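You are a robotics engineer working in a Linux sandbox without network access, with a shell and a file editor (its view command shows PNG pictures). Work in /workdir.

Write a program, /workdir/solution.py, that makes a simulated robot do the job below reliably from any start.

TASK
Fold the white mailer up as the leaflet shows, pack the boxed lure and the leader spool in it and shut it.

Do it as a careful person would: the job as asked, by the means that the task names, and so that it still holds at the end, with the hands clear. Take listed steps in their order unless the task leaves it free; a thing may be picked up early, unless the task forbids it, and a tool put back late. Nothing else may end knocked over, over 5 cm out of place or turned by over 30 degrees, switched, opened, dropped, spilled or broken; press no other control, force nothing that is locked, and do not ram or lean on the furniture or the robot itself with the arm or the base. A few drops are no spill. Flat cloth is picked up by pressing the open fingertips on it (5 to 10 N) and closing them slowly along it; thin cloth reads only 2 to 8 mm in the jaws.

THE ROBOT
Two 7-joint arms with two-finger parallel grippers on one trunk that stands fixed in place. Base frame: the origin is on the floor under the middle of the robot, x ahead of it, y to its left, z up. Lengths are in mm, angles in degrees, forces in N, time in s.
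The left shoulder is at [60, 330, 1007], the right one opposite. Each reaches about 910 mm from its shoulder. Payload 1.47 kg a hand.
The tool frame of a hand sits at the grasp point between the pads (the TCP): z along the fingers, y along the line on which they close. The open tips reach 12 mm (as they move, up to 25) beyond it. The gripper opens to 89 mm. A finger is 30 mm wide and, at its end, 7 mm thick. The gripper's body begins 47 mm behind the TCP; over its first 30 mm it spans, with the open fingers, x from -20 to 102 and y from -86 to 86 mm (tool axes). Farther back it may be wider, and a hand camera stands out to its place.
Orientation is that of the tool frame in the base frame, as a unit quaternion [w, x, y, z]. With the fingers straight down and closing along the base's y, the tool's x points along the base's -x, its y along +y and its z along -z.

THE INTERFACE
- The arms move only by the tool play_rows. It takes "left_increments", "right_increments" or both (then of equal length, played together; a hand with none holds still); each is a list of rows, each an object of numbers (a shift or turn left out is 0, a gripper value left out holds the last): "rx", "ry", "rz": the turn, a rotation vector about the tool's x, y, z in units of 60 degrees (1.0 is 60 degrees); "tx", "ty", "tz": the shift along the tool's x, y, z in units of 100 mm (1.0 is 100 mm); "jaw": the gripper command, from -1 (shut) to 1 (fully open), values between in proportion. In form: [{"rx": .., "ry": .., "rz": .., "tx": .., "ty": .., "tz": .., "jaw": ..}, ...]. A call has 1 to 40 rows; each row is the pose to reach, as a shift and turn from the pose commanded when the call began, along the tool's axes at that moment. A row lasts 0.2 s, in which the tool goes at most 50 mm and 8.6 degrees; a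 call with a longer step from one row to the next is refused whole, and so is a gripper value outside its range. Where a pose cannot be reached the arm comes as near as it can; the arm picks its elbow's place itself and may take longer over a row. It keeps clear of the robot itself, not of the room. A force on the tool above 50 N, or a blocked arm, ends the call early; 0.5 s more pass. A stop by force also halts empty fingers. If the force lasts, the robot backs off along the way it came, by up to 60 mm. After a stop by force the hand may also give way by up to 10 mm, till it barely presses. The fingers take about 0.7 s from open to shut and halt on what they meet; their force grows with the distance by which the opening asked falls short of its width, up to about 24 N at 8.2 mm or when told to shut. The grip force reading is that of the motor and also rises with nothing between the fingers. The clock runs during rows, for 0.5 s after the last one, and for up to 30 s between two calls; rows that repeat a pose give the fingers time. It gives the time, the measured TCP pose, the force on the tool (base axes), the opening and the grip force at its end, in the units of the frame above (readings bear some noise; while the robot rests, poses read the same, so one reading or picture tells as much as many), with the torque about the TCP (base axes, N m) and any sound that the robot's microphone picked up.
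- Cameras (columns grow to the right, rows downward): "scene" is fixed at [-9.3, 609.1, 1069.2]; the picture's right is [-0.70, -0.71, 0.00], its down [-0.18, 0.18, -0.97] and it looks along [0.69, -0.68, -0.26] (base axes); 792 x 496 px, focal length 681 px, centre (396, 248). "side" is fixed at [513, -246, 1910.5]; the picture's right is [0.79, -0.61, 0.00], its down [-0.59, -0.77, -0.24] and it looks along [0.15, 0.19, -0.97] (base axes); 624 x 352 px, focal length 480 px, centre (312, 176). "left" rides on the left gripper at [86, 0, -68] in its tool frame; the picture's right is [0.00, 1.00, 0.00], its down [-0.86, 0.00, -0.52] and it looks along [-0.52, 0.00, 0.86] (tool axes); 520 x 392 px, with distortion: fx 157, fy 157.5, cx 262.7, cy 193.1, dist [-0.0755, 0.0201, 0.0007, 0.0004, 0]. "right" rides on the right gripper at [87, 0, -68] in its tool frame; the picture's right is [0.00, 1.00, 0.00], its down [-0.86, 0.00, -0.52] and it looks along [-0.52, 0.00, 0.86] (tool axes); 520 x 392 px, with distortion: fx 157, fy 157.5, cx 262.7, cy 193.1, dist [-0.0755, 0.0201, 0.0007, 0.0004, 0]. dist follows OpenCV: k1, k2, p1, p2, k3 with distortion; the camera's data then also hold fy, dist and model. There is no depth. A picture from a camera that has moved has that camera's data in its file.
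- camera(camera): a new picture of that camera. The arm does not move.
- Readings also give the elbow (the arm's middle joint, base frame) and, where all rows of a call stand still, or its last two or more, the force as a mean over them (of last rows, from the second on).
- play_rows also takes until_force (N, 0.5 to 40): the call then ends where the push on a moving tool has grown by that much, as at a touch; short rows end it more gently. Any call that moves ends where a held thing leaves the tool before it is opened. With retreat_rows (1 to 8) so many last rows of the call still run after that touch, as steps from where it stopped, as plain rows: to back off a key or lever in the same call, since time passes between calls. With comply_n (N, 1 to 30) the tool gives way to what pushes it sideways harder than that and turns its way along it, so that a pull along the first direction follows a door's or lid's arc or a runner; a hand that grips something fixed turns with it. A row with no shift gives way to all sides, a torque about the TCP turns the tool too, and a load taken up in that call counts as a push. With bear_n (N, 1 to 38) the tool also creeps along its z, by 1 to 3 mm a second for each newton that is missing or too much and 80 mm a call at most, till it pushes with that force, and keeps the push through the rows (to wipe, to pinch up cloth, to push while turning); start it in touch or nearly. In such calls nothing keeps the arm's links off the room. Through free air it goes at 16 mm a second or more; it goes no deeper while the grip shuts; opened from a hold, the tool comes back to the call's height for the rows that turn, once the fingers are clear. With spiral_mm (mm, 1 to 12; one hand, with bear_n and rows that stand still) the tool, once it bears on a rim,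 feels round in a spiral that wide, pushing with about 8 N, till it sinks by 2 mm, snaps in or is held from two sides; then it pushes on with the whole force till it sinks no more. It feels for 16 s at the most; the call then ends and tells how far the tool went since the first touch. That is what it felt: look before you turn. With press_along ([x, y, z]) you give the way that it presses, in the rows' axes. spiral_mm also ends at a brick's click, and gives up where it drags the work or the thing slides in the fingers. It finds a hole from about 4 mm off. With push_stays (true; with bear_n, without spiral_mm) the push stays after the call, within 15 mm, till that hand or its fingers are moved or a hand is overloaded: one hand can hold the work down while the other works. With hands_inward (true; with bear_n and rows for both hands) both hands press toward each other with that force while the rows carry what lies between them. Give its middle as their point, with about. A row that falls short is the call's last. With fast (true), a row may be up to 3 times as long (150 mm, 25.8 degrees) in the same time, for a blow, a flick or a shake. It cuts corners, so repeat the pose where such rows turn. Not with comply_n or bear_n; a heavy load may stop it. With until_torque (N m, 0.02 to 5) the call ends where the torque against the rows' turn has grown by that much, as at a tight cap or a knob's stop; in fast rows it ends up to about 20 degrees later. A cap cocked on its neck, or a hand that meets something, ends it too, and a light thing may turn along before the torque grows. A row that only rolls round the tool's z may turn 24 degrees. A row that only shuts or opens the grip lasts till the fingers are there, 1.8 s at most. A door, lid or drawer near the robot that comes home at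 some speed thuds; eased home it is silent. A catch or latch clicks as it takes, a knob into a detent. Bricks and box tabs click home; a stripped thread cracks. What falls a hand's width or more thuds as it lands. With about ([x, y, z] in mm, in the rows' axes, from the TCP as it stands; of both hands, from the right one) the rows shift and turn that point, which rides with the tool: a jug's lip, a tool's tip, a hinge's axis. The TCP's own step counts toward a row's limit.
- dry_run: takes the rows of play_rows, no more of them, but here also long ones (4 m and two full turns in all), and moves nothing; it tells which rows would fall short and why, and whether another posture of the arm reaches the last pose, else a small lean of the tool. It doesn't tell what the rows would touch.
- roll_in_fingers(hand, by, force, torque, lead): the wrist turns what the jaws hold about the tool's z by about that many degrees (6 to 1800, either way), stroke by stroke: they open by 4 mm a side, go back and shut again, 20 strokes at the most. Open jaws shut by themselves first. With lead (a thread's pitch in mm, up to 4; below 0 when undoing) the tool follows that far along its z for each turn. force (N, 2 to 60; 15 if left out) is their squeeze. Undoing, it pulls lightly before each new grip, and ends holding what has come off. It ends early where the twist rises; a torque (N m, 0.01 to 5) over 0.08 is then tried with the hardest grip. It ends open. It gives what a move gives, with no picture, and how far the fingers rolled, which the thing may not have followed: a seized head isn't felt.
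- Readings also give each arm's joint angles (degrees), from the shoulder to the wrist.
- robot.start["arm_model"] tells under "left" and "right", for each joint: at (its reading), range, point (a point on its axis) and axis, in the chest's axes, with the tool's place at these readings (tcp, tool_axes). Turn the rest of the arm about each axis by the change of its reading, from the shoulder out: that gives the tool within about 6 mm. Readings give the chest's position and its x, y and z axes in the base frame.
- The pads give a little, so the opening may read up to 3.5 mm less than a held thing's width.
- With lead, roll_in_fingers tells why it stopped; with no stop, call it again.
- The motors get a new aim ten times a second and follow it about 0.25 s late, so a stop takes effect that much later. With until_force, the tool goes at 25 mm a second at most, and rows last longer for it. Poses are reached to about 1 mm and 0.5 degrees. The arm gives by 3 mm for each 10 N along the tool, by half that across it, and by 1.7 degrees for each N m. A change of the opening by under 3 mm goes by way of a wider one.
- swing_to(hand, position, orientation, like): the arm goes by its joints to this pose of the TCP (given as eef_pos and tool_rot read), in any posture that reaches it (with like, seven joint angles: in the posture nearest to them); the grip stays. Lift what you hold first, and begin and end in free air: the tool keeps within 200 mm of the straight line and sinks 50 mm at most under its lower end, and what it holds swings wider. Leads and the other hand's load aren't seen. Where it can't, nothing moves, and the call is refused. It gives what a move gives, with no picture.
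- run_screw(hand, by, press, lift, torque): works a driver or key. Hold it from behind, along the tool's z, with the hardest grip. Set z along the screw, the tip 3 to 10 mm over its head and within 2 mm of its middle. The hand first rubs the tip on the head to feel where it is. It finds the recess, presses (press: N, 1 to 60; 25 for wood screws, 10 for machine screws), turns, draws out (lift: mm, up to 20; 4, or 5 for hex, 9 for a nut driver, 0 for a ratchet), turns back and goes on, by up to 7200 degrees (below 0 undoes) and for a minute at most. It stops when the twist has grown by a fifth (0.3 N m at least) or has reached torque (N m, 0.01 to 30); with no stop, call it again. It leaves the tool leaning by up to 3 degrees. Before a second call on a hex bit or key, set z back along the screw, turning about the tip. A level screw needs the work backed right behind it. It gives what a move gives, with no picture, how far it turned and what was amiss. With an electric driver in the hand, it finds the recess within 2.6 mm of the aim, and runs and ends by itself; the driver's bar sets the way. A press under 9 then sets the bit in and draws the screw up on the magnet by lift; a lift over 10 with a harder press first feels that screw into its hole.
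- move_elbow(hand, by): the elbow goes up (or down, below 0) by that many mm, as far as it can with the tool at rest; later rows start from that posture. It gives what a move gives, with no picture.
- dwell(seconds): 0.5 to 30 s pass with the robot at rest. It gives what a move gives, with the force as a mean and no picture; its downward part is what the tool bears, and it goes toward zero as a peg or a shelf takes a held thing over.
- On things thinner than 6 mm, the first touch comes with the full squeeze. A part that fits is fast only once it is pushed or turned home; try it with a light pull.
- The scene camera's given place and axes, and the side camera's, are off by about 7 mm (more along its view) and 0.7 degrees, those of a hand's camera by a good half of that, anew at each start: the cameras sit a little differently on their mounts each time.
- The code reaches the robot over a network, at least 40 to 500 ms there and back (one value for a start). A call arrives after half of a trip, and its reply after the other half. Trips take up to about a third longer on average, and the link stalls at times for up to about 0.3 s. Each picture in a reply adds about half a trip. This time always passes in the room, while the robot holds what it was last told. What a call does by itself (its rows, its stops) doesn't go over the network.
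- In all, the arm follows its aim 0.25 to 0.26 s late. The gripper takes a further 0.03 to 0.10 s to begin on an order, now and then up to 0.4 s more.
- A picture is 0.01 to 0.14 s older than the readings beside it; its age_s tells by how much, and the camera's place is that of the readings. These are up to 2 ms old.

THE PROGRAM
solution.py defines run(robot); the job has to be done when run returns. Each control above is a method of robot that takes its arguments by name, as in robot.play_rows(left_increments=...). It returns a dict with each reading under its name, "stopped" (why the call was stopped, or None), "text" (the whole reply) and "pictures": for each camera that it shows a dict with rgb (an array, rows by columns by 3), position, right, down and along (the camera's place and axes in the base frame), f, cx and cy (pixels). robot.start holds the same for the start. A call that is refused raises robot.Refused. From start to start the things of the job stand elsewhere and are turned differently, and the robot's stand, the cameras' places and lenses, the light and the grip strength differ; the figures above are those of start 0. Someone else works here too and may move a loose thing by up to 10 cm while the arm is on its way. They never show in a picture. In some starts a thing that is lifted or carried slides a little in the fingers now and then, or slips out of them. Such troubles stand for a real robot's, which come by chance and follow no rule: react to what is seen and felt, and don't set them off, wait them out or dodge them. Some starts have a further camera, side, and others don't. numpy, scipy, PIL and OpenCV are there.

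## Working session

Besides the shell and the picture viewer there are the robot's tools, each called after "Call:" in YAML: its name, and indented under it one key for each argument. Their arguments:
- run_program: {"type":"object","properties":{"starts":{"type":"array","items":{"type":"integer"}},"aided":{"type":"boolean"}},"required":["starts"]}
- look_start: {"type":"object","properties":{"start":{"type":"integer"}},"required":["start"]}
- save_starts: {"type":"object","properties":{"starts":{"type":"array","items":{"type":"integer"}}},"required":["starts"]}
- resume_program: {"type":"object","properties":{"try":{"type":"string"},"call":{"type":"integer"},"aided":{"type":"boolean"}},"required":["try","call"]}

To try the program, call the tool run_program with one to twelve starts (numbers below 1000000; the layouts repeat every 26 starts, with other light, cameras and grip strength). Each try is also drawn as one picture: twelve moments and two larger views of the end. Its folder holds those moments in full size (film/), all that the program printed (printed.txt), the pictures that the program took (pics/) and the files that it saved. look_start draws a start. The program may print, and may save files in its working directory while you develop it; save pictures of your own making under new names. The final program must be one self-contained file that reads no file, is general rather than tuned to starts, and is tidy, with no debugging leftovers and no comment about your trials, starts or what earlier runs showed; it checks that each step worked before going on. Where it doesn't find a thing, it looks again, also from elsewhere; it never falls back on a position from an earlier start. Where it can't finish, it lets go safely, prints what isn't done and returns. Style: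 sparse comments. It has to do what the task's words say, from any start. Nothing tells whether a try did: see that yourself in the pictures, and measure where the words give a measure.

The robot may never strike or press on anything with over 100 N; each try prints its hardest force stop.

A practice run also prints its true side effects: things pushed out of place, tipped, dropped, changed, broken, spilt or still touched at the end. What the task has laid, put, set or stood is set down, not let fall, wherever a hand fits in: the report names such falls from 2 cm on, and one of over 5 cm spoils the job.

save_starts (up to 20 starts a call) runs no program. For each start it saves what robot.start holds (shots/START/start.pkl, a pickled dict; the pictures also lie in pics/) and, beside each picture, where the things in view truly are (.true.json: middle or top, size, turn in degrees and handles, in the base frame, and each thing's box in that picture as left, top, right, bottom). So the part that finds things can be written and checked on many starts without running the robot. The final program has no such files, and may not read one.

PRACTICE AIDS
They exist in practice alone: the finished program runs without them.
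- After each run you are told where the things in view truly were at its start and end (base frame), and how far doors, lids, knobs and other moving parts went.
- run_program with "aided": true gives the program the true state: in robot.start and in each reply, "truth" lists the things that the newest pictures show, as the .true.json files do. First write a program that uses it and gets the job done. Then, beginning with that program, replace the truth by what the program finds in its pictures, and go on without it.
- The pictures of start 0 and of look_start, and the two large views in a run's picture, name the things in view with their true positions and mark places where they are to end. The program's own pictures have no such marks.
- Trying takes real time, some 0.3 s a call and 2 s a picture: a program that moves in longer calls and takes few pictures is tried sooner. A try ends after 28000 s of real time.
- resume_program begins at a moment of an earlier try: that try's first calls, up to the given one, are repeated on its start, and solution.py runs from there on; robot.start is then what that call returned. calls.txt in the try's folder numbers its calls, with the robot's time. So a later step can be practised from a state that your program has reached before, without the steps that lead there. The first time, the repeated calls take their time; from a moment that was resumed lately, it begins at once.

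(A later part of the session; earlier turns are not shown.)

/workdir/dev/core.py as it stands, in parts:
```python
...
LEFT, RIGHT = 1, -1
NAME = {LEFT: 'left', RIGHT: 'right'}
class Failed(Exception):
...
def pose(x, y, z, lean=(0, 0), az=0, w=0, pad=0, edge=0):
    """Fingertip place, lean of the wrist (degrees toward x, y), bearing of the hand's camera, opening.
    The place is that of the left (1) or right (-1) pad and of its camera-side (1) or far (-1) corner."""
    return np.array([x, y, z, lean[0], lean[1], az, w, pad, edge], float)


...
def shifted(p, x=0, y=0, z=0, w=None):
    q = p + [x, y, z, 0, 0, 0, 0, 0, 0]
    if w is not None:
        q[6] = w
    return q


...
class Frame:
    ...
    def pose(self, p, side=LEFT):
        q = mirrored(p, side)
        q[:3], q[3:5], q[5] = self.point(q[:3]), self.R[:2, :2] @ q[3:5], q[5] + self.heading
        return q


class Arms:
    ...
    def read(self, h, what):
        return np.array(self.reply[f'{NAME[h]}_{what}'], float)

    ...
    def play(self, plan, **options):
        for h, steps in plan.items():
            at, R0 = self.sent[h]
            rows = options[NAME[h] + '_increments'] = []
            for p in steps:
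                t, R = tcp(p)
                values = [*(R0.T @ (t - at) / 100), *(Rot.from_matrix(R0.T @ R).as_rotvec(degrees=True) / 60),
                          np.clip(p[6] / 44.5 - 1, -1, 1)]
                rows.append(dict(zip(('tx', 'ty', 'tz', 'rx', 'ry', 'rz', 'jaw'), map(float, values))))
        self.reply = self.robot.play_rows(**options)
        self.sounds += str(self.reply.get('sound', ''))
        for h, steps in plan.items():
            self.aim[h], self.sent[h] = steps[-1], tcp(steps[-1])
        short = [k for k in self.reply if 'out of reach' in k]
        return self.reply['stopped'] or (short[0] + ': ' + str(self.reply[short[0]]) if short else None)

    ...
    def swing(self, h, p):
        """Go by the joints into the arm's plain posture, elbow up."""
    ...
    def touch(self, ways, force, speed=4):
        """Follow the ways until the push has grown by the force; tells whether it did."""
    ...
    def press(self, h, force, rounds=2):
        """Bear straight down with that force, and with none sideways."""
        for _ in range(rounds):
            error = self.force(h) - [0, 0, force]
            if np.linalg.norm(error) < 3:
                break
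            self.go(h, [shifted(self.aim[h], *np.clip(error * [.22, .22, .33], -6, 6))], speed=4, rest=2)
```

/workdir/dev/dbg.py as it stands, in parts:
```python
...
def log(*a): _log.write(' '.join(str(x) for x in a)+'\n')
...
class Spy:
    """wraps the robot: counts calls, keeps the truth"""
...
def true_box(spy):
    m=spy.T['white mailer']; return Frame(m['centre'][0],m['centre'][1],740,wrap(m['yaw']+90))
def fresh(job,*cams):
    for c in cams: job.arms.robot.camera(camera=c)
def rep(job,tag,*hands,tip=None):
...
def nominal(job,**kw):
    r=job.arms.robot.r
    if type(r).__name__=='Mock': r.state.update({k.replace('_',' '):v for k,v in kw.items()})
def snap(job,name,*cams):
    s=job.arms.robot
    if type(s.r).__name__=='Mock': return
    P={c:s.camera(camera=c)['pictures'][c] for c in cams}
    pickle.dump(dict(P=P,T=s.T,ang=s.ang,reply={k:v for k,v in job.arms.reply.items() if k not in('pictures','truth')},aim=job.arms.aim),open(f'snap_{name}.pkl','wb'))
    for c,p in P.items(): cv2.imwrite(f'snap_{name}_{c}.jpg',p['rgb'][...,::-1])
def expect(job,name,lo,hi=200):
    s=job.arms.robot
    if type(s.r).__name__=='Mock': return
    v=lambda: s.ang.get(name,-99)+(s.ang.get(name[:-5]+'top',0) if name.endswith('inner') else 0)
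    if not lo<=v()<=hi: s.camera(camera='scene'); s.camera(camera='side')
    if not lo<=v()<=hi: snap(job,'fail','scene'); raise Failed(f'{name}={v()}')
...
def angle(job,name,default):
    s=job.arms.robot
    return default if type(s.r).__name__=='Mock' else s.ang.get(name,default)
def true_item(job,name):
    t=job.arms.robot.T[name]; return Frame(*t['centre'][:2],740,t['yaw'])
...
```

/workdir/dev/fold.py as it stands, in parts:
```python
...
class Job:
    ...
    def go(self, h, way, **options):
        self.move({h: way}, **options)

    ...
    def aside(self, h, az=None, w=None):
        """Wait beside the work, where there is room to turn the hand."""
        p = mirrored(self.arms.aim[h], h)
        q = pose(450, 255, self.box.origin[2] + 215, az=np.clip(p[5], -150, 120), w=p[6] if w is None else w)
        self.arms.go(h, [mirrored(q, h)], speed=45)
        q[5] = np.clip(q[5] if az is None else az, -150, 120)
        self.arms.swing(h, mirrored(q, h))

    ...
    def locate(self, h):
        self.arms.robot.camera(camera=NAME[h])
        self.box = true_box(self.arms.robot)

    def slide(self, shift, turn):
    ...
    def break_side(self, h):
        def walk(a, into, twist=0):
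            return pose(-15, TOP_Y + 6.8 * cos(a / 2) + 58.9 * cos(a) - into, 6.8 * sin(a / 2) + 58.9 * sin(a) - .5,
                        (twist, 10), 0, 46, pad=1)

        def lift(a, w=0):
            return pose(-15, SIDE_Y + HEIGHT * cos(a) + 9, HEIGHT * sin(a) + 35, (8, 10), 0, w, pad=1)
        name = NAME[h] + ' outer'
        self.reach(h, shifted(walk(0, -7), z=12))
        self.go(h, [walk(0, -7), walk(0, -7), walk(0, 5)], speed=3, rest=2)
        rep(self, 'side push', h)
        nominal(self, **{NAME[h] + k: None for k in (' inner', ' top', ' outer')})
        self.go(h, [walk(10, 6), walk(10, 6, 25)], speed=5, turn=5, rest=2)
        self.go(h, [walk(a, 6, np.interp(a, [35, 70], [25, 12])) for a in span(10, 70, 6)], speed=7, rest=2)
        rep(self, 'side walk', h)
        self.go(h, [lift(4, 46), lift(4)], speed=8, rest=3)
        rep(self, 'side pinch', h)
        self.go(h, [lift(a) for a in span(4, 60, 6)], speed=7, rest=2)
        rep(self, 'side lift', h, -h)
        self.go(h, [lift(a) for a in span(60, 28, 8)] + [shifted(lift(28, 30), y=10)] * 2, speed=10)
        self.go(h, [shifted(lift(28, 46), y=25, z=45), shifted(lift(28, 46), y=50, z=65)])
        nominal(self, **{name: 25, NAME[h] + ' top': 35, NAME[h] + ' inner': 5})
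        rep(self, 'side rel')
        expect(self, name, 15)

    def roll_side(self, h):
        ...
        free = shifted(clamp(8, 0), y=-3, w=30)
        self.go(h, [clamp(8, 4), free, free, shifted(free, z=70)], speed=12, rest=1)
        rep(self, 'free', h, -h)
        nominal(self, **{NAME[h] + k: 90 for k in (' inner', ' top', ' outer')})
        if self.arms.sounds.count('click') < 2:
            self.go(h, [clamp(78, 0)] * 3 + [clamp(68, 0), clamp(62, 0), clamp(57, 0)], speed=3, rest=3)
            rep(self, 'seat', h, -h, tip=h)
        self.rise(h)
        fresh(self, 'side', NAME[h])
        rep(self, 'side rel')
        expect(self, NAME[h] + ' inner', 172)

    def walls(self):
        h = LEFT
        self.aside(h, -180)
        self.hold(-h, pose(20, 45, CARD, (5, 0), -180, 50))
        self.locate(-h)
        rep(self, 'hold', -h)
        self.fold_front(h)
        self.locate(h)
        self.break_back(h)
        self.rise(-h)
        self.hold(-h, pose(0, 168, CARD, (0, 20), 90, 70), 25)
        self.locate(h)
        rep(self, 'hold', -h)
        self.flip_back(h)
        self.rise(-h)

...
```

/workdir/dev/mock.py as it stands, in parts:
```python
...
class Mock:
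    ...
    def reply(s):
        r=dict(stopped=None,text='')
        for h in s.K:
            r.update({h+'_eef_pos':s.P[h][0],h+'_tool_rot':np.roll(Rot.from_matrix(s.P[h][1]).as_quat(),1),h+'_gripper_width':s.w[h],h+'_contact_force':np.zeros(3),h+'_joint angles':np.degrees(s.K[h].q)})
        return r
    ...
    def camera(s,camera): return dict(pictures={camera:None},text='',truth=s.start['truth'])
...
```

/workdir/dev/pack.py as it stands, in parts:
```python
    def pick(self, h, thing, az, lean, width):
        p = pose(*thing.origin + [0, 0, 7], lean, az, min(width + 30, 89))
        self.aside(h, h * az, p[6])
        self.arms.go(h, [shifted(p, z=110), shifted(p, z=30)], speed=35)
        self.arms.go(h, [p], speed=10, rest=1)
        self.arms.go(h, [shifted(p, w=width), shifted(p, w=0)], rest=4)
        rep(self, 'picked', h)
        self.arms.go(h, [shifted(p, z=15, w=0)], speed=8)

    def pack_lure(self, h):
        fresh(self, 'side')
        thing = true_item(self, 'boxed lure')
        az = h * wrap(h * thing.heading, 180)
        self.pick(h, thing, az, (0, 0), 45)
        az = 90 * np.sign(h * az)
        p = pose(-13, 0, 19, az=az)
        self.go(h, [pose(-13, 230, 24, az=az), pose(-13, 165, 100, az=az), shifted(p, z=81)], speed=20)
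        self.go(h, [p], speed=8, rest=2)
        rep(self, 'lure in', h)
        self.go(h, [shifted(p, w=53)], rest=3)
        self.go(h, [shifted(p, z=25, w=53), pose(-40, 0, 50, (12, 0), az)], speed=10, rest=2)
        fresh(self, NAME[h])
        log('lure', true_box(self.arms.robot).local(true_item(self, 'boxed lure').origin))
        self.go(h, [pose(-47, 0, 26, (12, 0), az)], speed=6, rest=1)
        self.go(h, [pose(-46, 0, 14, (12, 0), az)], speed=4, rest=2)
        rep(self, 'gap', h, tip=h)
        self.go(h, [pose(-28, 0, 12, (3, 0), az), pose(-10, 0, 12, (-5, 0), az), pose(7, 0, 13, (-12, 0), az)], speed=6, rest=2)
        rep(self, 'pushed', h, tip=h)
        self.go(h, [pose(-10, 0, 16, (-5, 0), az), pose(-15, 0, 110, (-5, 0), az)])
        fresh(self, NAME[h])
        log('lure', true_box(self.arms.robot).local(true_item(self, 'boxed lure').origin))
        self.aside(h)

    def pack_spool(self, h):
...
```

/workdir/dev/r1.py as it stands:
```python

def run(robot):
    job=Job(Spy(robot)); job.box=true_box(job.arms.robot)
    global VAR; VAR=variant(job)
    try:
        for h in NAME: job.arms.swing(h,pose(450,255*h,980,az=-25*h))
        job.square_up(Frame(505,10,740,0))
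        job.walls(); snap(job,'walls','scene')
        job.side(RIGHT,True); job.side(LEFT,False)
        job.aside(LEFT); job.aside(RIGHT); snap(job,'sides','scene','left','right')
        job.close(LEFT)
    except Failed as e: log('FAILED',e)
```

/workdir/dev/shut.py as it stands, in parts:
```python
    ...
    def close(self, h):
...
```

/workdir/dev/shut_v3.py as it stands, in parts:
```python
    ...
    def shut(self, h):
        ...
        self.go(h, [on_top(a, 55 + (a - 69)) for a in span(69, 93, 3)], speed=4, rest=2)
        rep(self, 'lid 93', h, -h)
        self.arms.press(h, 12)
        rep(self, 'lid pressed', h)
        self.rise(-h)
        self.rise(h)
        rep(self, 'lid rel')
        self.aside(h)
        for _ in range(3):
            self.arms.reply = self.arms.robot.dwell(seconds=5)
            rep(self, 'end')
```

View /workdir/pics/a.png

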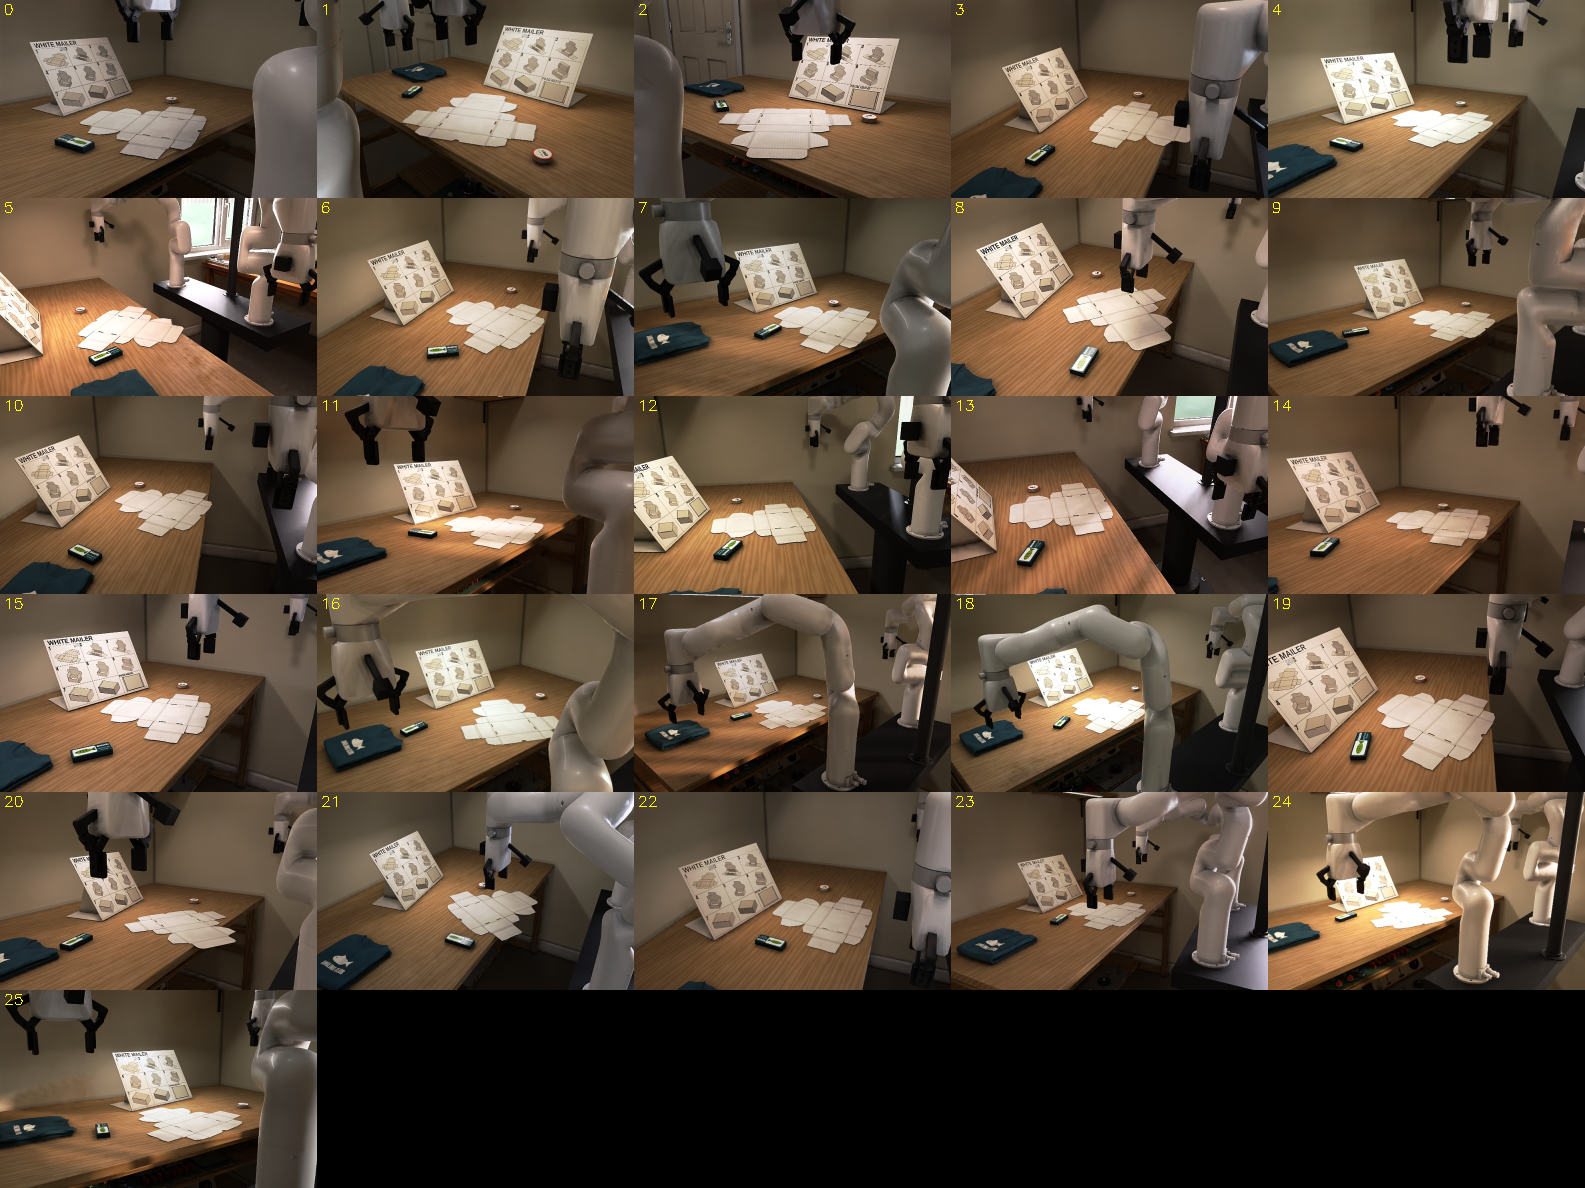

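```bash
cd /workdir/dev; python3 - <<'E'
s=open('core.py').read()
s=s.replace("self.reply.get('sound', '')","self.reply.get('heard', '')")
open('core.py','w').write(s)
s=open('fold.py').read()
s=s.replace("""        self.arms.robot.camera(camera=NAME[h])
        self.box = true_box(self.arms.robot)
""","""        dump(self, NAME[h])
        self.box = true_box(self.arms.robot)
""")
s=s.replace("""        fresh(self, 'side', NAME[h])
        rep(self, 'side rel')
        expect(self, NAME[h] + ' inner', 172)
""","""        rep(self, 'side rel')
        return self.arms.sounds.count('click') >= 2
""")
s=s.replace("""        self.locate(h)
        self.roll_side(h)
""","""        for _ in range(3):
            self.locate(h)
            if self.roll_side(h):
                break
            self.locate(h)
            if angle(self, NAME[h] + ' inner', 90) + angle(self, NAME[h] + ' top', 90) > 172:
                break
        else:
            raise Failed('side')
""")
open('fold.py','w').write(s)
d=open('dbg.py').read()
d+='''def dump(job,cam):
    s=job.arms.robot
    r=s.camera(camera=cam)
    if type(s.r).__name__=='Mock': return
    t=r['truth']; t=t.get('things',t) if isinstance(t,dict) else t
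    pickle.dump(dict(cam=cam,pic=r['pictures'][cam],T=s.T,seen=[x['name'] for x in t],ang=s.ang,guess=(job.box.origin,job.box.heading),reply={k:v for k,v in job.arms.reply.items() if k not in('pictures','truth','text')}),open(f'view_{s.n:03d}.pkl','wb'))
'''
open('dbg.py','w').write(d)
s=open('pack.py').read()
s='''
    def drag(self, h, name, top):
        for _ in range(4):
            fresh(self, 'side')
            at = true_item(self, name).origin
            out = at[:2] - [60, 330 * h]
            far = np.linalg.norm(out)
            log(name, at, far)
            if far < 690:
                return
            out /= far
            p = pose(*at + [0, 0, top], -out * np.clip((far - 660) / 4, 8, 45), np.degrees(np.arctan2(out[1], out[0])), edge=-1)
            self.aside(h, 0, 0)
            self.arms.go(h, [shifted(p, *(-out * 50), 90)], speed=35)
            dump(self, NAME[h])
            self.arms.go(h, [shifted(p, z=8)], speed=15)
            self.arms.touch({h: [shifted(p, z=-8)]}, 3)
            self.arms.press(h, 6)
            rep(self, 'on thing', h)
            p = shifted(self.arms.aim[h], *(-out * 1.2 * (far - 630)))
            self.arms.go(h, [p], speed=10, rest=2)
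            rep(self, 'dragged', h)
            self.arms.go(h, [shifted(p, z=110)])
            dump(self, NAME[h])
'''+s
s=s.replace("""        fresh(self, 'side')
        thing = true_item(self, 'boxed lure')""","""        self.drag(h, 'boxed lure', 18)
        thing = true_item(self, 'boxed lure')""").replace("""        fresh(self, 'side')
        thing = true_item(self, 'leader spool')""","""        self.drag(h, 'leader spool', 17)
        thing = true_item(self, 'leader spool')""")
s=s.replace("""        self.arms.go(h, [shifted(p, z=110), shifted(p, z=30)], speed=35)
        self.arms.go(h, [p], speed=10, rest=1)""","""        self.arms.go(h, [shifted(p, z=90)], speed=35)
        dump(self, NAME[h])
        self.arms.go(h, [shifted(p, z=30)])
        self.arms.go(h, [p], speed=10, rest=1)""")
s=s.replace("fresh(self, NAME[h])","dump(self, NAME[h])")
s=s.replace("""        self.go(h, [p], speed=8, rest=2)
        rep(self, 'lure in', h)""","""        dump(self, NAME[h])
        self.go(h, [p], speed=8, rest=2)
        rep(self, 'lure in', h)""")
open('pack.py','w').write(s)
s=open('r1.py').read()
s=s.replace("snap(job,'sides','scene','left','right')\n        job.close(LEFT)","job.locate(LEFT); job.locate(RIGHT)\n        job.pack_lure(LEFT); job.pack_spool(RIGHT)\n        job.close(LEFT); job.locate(LEFT); job.locate(RIGHT)").replace("job.walls(); snap(job,'walls','scene')","job.walls()")
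open('r1.py','w').write(s)
E
cat > r4.py <<'E'

def run(robot):
    job=Job(Spy(robot)); job.box=true_box(job.arms.robot)
    job.arms.robot.T.update({'boxed lure':dict(centre=[680,300,749],yaw=99),'leader spool':dict(centre=[652,-338,749],yaw=99)})
    for h in NAME: job.arms.swing(h,pose(450,255*h,980,az=90*h))
    nominal(job,front=90,back=86,**{s+k:90 for s in('left','right') for k in(' inner',' top',' outer',' front ear',' back ear')})
    job.pack_lure(LEFT); job.pack_spool(RIGHT); rep(job,'packed'); job.close(LEFT)
E
./mk fold.py pack.py shut.py r4.py; python3 mock.py "(590,10,740,0)" 2>&1 | sed 's/l.tip-l[a-z]*=-*[01] *//g' | grep -v ': *$' | head -30;  ./mk fold.py pack.py shut.py r1.py
```

```text
gap: l.link-F=2 l.link-L=2 l.tip-F=1
pushed: l.link-F=1
T pinch: r.body-ro=3 r.body-rt=3
T bent: r.body-ro=3 r.body-rt=3
T rel: r.body-ro=3 r.body-rt=3
W [ 42. 118.]: r.body-ro=3 r.body-rt=3
W [20. 95.]: r.body-ro=3 r.body-rt=3
W [30. 66.]: r.body-ro=3 r.body-rt=3
W [62. 44.]: r.body-ro=3 r.body-rt=3 l.link-L=-1 l.tip-L=-0
W flat: l.link-L=-1 l.tip-L=-1 r.body-ro=3 r.body-rt=3
W rel: l.link-L=-1 r.body-ro=3 r.body-rt=3
steady: r.body-ro=4 r.body-rt=4 
W [62. 44.]: r.link-L=-1 r.tip-L=-0
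W flat: r.link-L=-1 r.tip-L=-1
W rel: r.link-L=-1
rows 774
```

```bash
cd /workdir/dev; wc -l *.py; cat core.py model.py
```

```text
   221 core.py
    89 dbg.py
    18 e1.py
    15 e2.py
    29 e3.py
    22 e4.py
    19 e5.py
    38 e6.py
    47 e7.py
    13 e8.py
   280 fold.py
   311 fold_old.py
   338 fold_v2.py
   343 fold_v3.py
   324 fold_v4.py
   280 fold_v5.py
   290 fold_v6.py
   270 fold_v7.py
    49 kin.py
   123 lib0.py
   110 mock.py
    53 model.py
    75 pack.py
    13 r1.py
    10 r2.py
    10 r3.py
     7 r4.py
   103 shut.py
    77 shut_v2.py
    97 shut_v3.py
    19 vis0.py
  3693 total
import numpy as np
import cv2
from scipy.spatial.transform import Rotation as Rot

LEFT, RIGHT = 1, -1
NAME = {LEFT: 'left', RIGHT: 'right'}


class Failed(Exception):
    pass


def sin(a):
    return np.sin(np.radians(a))


def cos(a):
    return np.cos(np.radians(a))


def turn_z(a):
    return np.array([[cos(a), -sin(a), 0], [sin(a), cos(a), 0], [0, 0, 1]])


def wrap(a, period=360):
    return (a + period / 2) % period - period / 2


def span(a, b, step):
    return np.linspace(a, b, int(np.ceil(abs(b - a) / step)) + 1)


# ---------------------------------------------------------------- hand poses

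def pose(x, y, z, lean=(0, 0), az=0, w=0, pad=0, edge=0):
    """Fingertip place, lean of the wrist (degrees toward x, y), bearing of the hand's camera, opening.
    The place is that of the left (1) or right (-1) pad and of its camera-side (1) or far (-1) corner."""
    return np.array([x, y, z, lean[0], lean[1], az, w, pad, edge], float)


def mirrored(p, side):
    return p * [1, side, 1, 1, side, side, 1, side, 1]


def shifted(p, x=0, y=0, z=0, w=None):
    q = p + [x, y, z, 0, 0, 0, 0, 0, 0]
    if w is not None:
        q[6] = w
    return q


def axes(p):
    lean = Rot.from_rotvec(np.radians([-p[4], p[3], 0])).as_matrix()
    return lean @ turn_z(p[5]) @ np.diag([1., -1, -1])


def turn_y(a):
    return np.array([[cos(a), 0, sin(a)], [0, 1, 0], [-sin(a), 0, cos(a)]])


def oriented(place, R, near, w=0, pad=0, edge=0):
    """The pose with these tool axes whose bearing is nearest to the given one."""
    up = -R[:, 2]
    lean = up[:2] / max(np.hypot(*up[:2]), 1e-9) * np.degrees(np.arccos(np.clip(up[2], -1, 1)))
    ahead = axes(pose(0, 0, 0, lean)).T @ R[:, 0]
    return pose(*place, lean, near + wrap(np.degrees(np.arctan2(-ahead[1], ahead[0])) - near), w, pad, edge)


def backed(p, by, w=None):
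    return shifted(p, *(-by * axes(p)[:, 2]), w=w)


def tip_offset(w, pad, edge):
    reach = np.interp(w, [0, 10, 20, 40, 60, 75, 89], [24.6, 25.2, 25.3, 24.3, 21.0, 17.3, 12.5])
    return np.array([15 * edge, -pad * w / 2, reach])


def tcp(p):
    R = axes(p)
    return p[:3] - R @ tip_offset(*p[6:]), R


def with_tip(p, pad, edge):
    q = shifted(p, *(axes(p) @ (tip_offset(p[6], pad, edge) - tip_offset(*p[6:]))))
    q[7:] = pad, edge
    return q


class Frame:
    def __init__(self, x, y, z, heading):
        self.origin, self.heading, self.R = np.array([x, y, z], float), heading, turn_z(heading)

    def point(self, p):
        return np.asarray(p, float) @ self.R.T + self.origin

    def local(self, p):
        return (np.asarray(p, float) - self.origin) @ self.R

    def pose(self, p, side=LEFT):
        q = mirrored(p, side)
        q[:3], q[3:5], q[5] = self.point(q[:3]), self.R[:2, :2] @ q[3:5], q[5] + self.heading
        return q


class Arms:
    def __init__(self, robot):
        self.robot, self.reply = robot, robot.start
        self.aim, self.sent, self.sounds = {}, {}, ''
        for h in NAME:
            az = self.measured(h, pose(0, 0, 0))[5]
            x, y = self.read(h, 'eef_pos')[:2]
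            roll = h * self.read(h, 'joint angles')[6] + np.degrees(np.arctan2(y - 330 * h, x - 60))
            self.aim[h] = pose(0, 0, 0, az=roll + wrap(az - roll), w=self.width(h))
            self.settle(h)

    def read(self, h, what):
        return np.array(self.reply[f'{NAME[h]}_{what}'], float)

    def width(self, h):
        return float(self.read(h, 'gripper_width'))

    def force(self, h):
        return self.read(h, 'mean force' if f'{NAME[h]}_mean force' in self.reply else 'contact_force')

    def measured(self, h, like):
        R = Rot.from_quat(np.roll(self.read(h, 'tool_rot'), -1)).as_matrix()
        return oriented(self.read(h, 'eef_pos') + R @ tip_offset(*like[6:]), R, *like[5:])

    def settle(self, h):
        """Take the measured pose of an unloaded hand as its commanded one."""
        self.aim[h] = self.measured(h, self.aim[h])
        self.sent[h] = tcp(self.aim[h])

    def steps(self, h, way, speed, turn):
        p, out = self.aim[h], []
        for q in way:
            p = with_tip(p, *q[7:])
            (a, Ra), (b, Rb) = tcp(p), tcp(q)
            angle = np.linalg.norm(q[3:5] - p[3:5]) + abs(q[5] - p[5])
            n = max(np.linalg.norm(b - a) / speed, np.linalg.norm(q[:3] - p[:3]) / speed, angle / turn,
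                    abs(q[6] - p[6]) / 22, 1)
            out += list(np.linspace(p, q, int(np.ceil(n - 1e-6)) + 1)[1:])
            p = q
        return out

    def play(self, plan, **options):
        for h, steps in plan.items():
            at, R0 = self.sent[h]
            rows = options[NAME[h] + '_increments'] = []
            for p in steps:
                t, R = tcp(p)
                values = [*(R0.T @ (t - at) / 100), *(Rot.from_matrix(R0.T @ R).as_rotvec(degrees=True) / 60),
                          np.clip(p[6] / 44.5 - 1, -1, 1)]
                rows.append(dict(zip(('tx', 'ty', 'tz', 'rx', 'ry', 'rz', 'jaw'), map(float, values))))
        self.reply = self.robot.play_rows(**options)
        self.sounds += str(self.reply.get('heard', ''))
        for h, steps in plan.items():
            self.aim[h], self.sent[h] = steps[-1], tcp(steps[-1])
        short = [k for k in self.reply if 'out of reach' in k]
        return self.reply['stopped'] or (short[0] + ': ' + str(self.reply[short[0]]) if short else None)

    def move(self, ways, speed=30, turn=8, rest=0):
        """Follow the ways of one or both hands. A call that ends early though nothing is in the way goes on."""
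        plan = {h: self.steps(h, way, speed, turn) for h, way in ways.items()}
        n = max(map(len, plan.values())) + rest
        plan = {h: s + s[-1:] * (n - len(s)) for h, s in plan.items()}
        lead = max(plan, key=lambda h: np.ptp(np.array(plan[h]), axis=0).sum())
        for _ in range(12):
            kept = dict(self.aim)
            why = self.play({h: s[:40] for h, s in plan.items()})
            if why:
                for h in NAME:
                    self.settle(h)
                if 'left the tool' not in why:
                    raise Failed(why)
                here = self.measured(lead, plan[lead][0])
                k = int(np.argmin([np.abs(p - here)[:6].sum() for p in plan[lead][:40]]))
                plan = {h: plan[h][k:] if h in plan else [kept[h]] * (len(plan[lead]) - k) for h in NAME}
                plan = {h: s[:1] + s for h, s in plan.items()}
                continue
            plan = {h: s[40:] for h, s in plan.items()}
            if not plan[lead]:
                break
        else:
            raise Failed('a move was stopped again and again')

    def swing(self, h, p):
        """Go by the joints into the arm's plain posture, elbow up."""
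        p = shifted(p, w=self.aim[h][6])
        at, R = tcp(p)
        out = np.degrees(np.arctan2(330 - h * at[1], at[0] - 60))
        self.reply = self.robot.swing_to(hand=NAME[h], position=at.tolist(),
                                         orientation=np.roll(Rot.from_matrix(R).as_quat(), 1).tolist(),
                                         like=[float(a) for a in (out, -12, 0, 130, 0, 60, h * p[5] + out)])
        self.aim[h], self.sent[h] = p, (at, R)
        if self.reply['stopped']:
            self.settle(h)
            raise Failed(self.reply['stopped'])

    def go(self, h, way, **options):
        self.move({h: way}, **options)

    def touch(self, ways, force, speed=4):
        """Follow the ways until the push has grown by the force; tells whether it did."""
        plan = {h: self.steps(h, way, speed, 8) for h, way in ways.items()}
        n = min(max(map(len, plan.values())), 40)
        why = self.play({h: (s + s[-1:] * n)[:n] for h, s in plan.items()}, until_force=force)
        if why:
            for h in ways:
                self.settle(h)
            if 'out of reach' in why:
                raise Failed(why)
        return bool(why)

    def press(self, h, force, rounds=2):
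        """Bear straight down with that force, and with none sideways."""
        for _ in range(rounds):
            error = self.force(h) - [0, 0, force]
            if np.linalg.norm(error) < 3:
                break
            self.go(h, [shifted(self.aim[h], *np.clip(error * [.22, .22, .33], -6, 6))], speed=4, rest=2)


# ---------------------------------------------------------------- the blank: x toward the lid, y to the left

CARD = 2.8
WALL_X, SIDE_Y, EAR_Y, WING_Y = 59, 93.2, 90, 82
HEIGHT, LID_X, TUCK_X = 61, 120, 234.3
TOP_Y, INNER_Y, EDGE_Y = 154.3, 161.1, 220


def blank_panels():
    """name: (parent, a point of its crease, the way from there outward, outline on the flat blank)"""
    def both(half):
        return half + [(x, -y) for x, y in half[::-1]]
    notch = [(-120 + 10.5 * sin(a), 10.5 * cos(a)) for a in (0, 30, 60, 85)]
    corner = [(269.5 + 20 * sin(a), 57.5 + 20 * cos(a)) for a in (0, 30, 60, 90)]
    panels = {
        'floor': (None, (0, 0), (1, 0), both([(-59, SIDE_Y), (59, SIDE_Y)])),
        'front': ('floor', (-WALL_X, 0), (-1, 0), both([(-59, 90), (-120, 90)] + notch)),
        'back': ('floor', (WALL_X, 0), (1, 0), both([(59, 90), (120, 90)])),
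        'lid': ('back', (LID_X, 0), (1, 0), both([(120, 82), (TUCK_X, 82)])),
        'tuck': ('lid', (TUCK_X, 0), (1, 0), both([(TUCK_X, 77.5)] + corner)),
    }
    ear = [(62, 90), (62, 144.5), (101.5, 144.5), (116, 121), (117, 90)]
    wing = [(124, 82)] + [(172 - 48 * cos(a), 82 + 52 * sin(a)) for a in (22, 45, 68, 90)] + [(210, 134), (227, 82)]
    inner = [(56.5, INNER_Y), (53, EDGE_Y), (42, EDGE_Y), (41, 222.5), (21, 222.5), (20, EDGE_Y)]
    for s, side in NAME.items():
        for name, parent, y, outline in (
                ('front ear', 'front', EAR_Y, [(-x, y) for x, y in ear]),
                ('back ear', 'back', EAR_Y, ear),
                ('wing', 'lid', WING_Y, wing),
                ('outer', 'floor', SIDE_Y, [(60, SIDE_Y), (60, TOP_Y), (-60, TOP_Y), (-60, SIDE_Y)]),
                ('top', side + ' outer', TOP_Y, [(56.5, TOP_Y), (56.5, INNER_Y), (-56.5, INNER_Y), (-56.5, TOP_Y)]),
                ('inner', side + ' top', INNER_Y, inner + [(-x, y) for x, y in inner[::-1]])):
            panels[f'{side} {name}'] = (parent, (0, s * y), (0, s), [(x, s * y) for x, y in outline])
    return panels


PANELS = blank_panels()


def folded(angles):
    """The turn and shift that take each panel from the flat blank to its place, for these crease angles."""
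    out = {}
    for name, (parent, at, way, _) in PANELS.items():
        if parent is None:
            out[name] = np.eye(3), np.zeros(3)
            continue
        R = cv2.Rodrigues(np.radians(angles.get(name, 0)) * np.array([way[1], -way[0], 0.]))[0]
        hinge = np.array([*at, CARD / 2])
        Rp, tp = out[parent]
        out[name] = Rp @ R, Rp @ (hinge - R @ hinge) + tp
    return out
```

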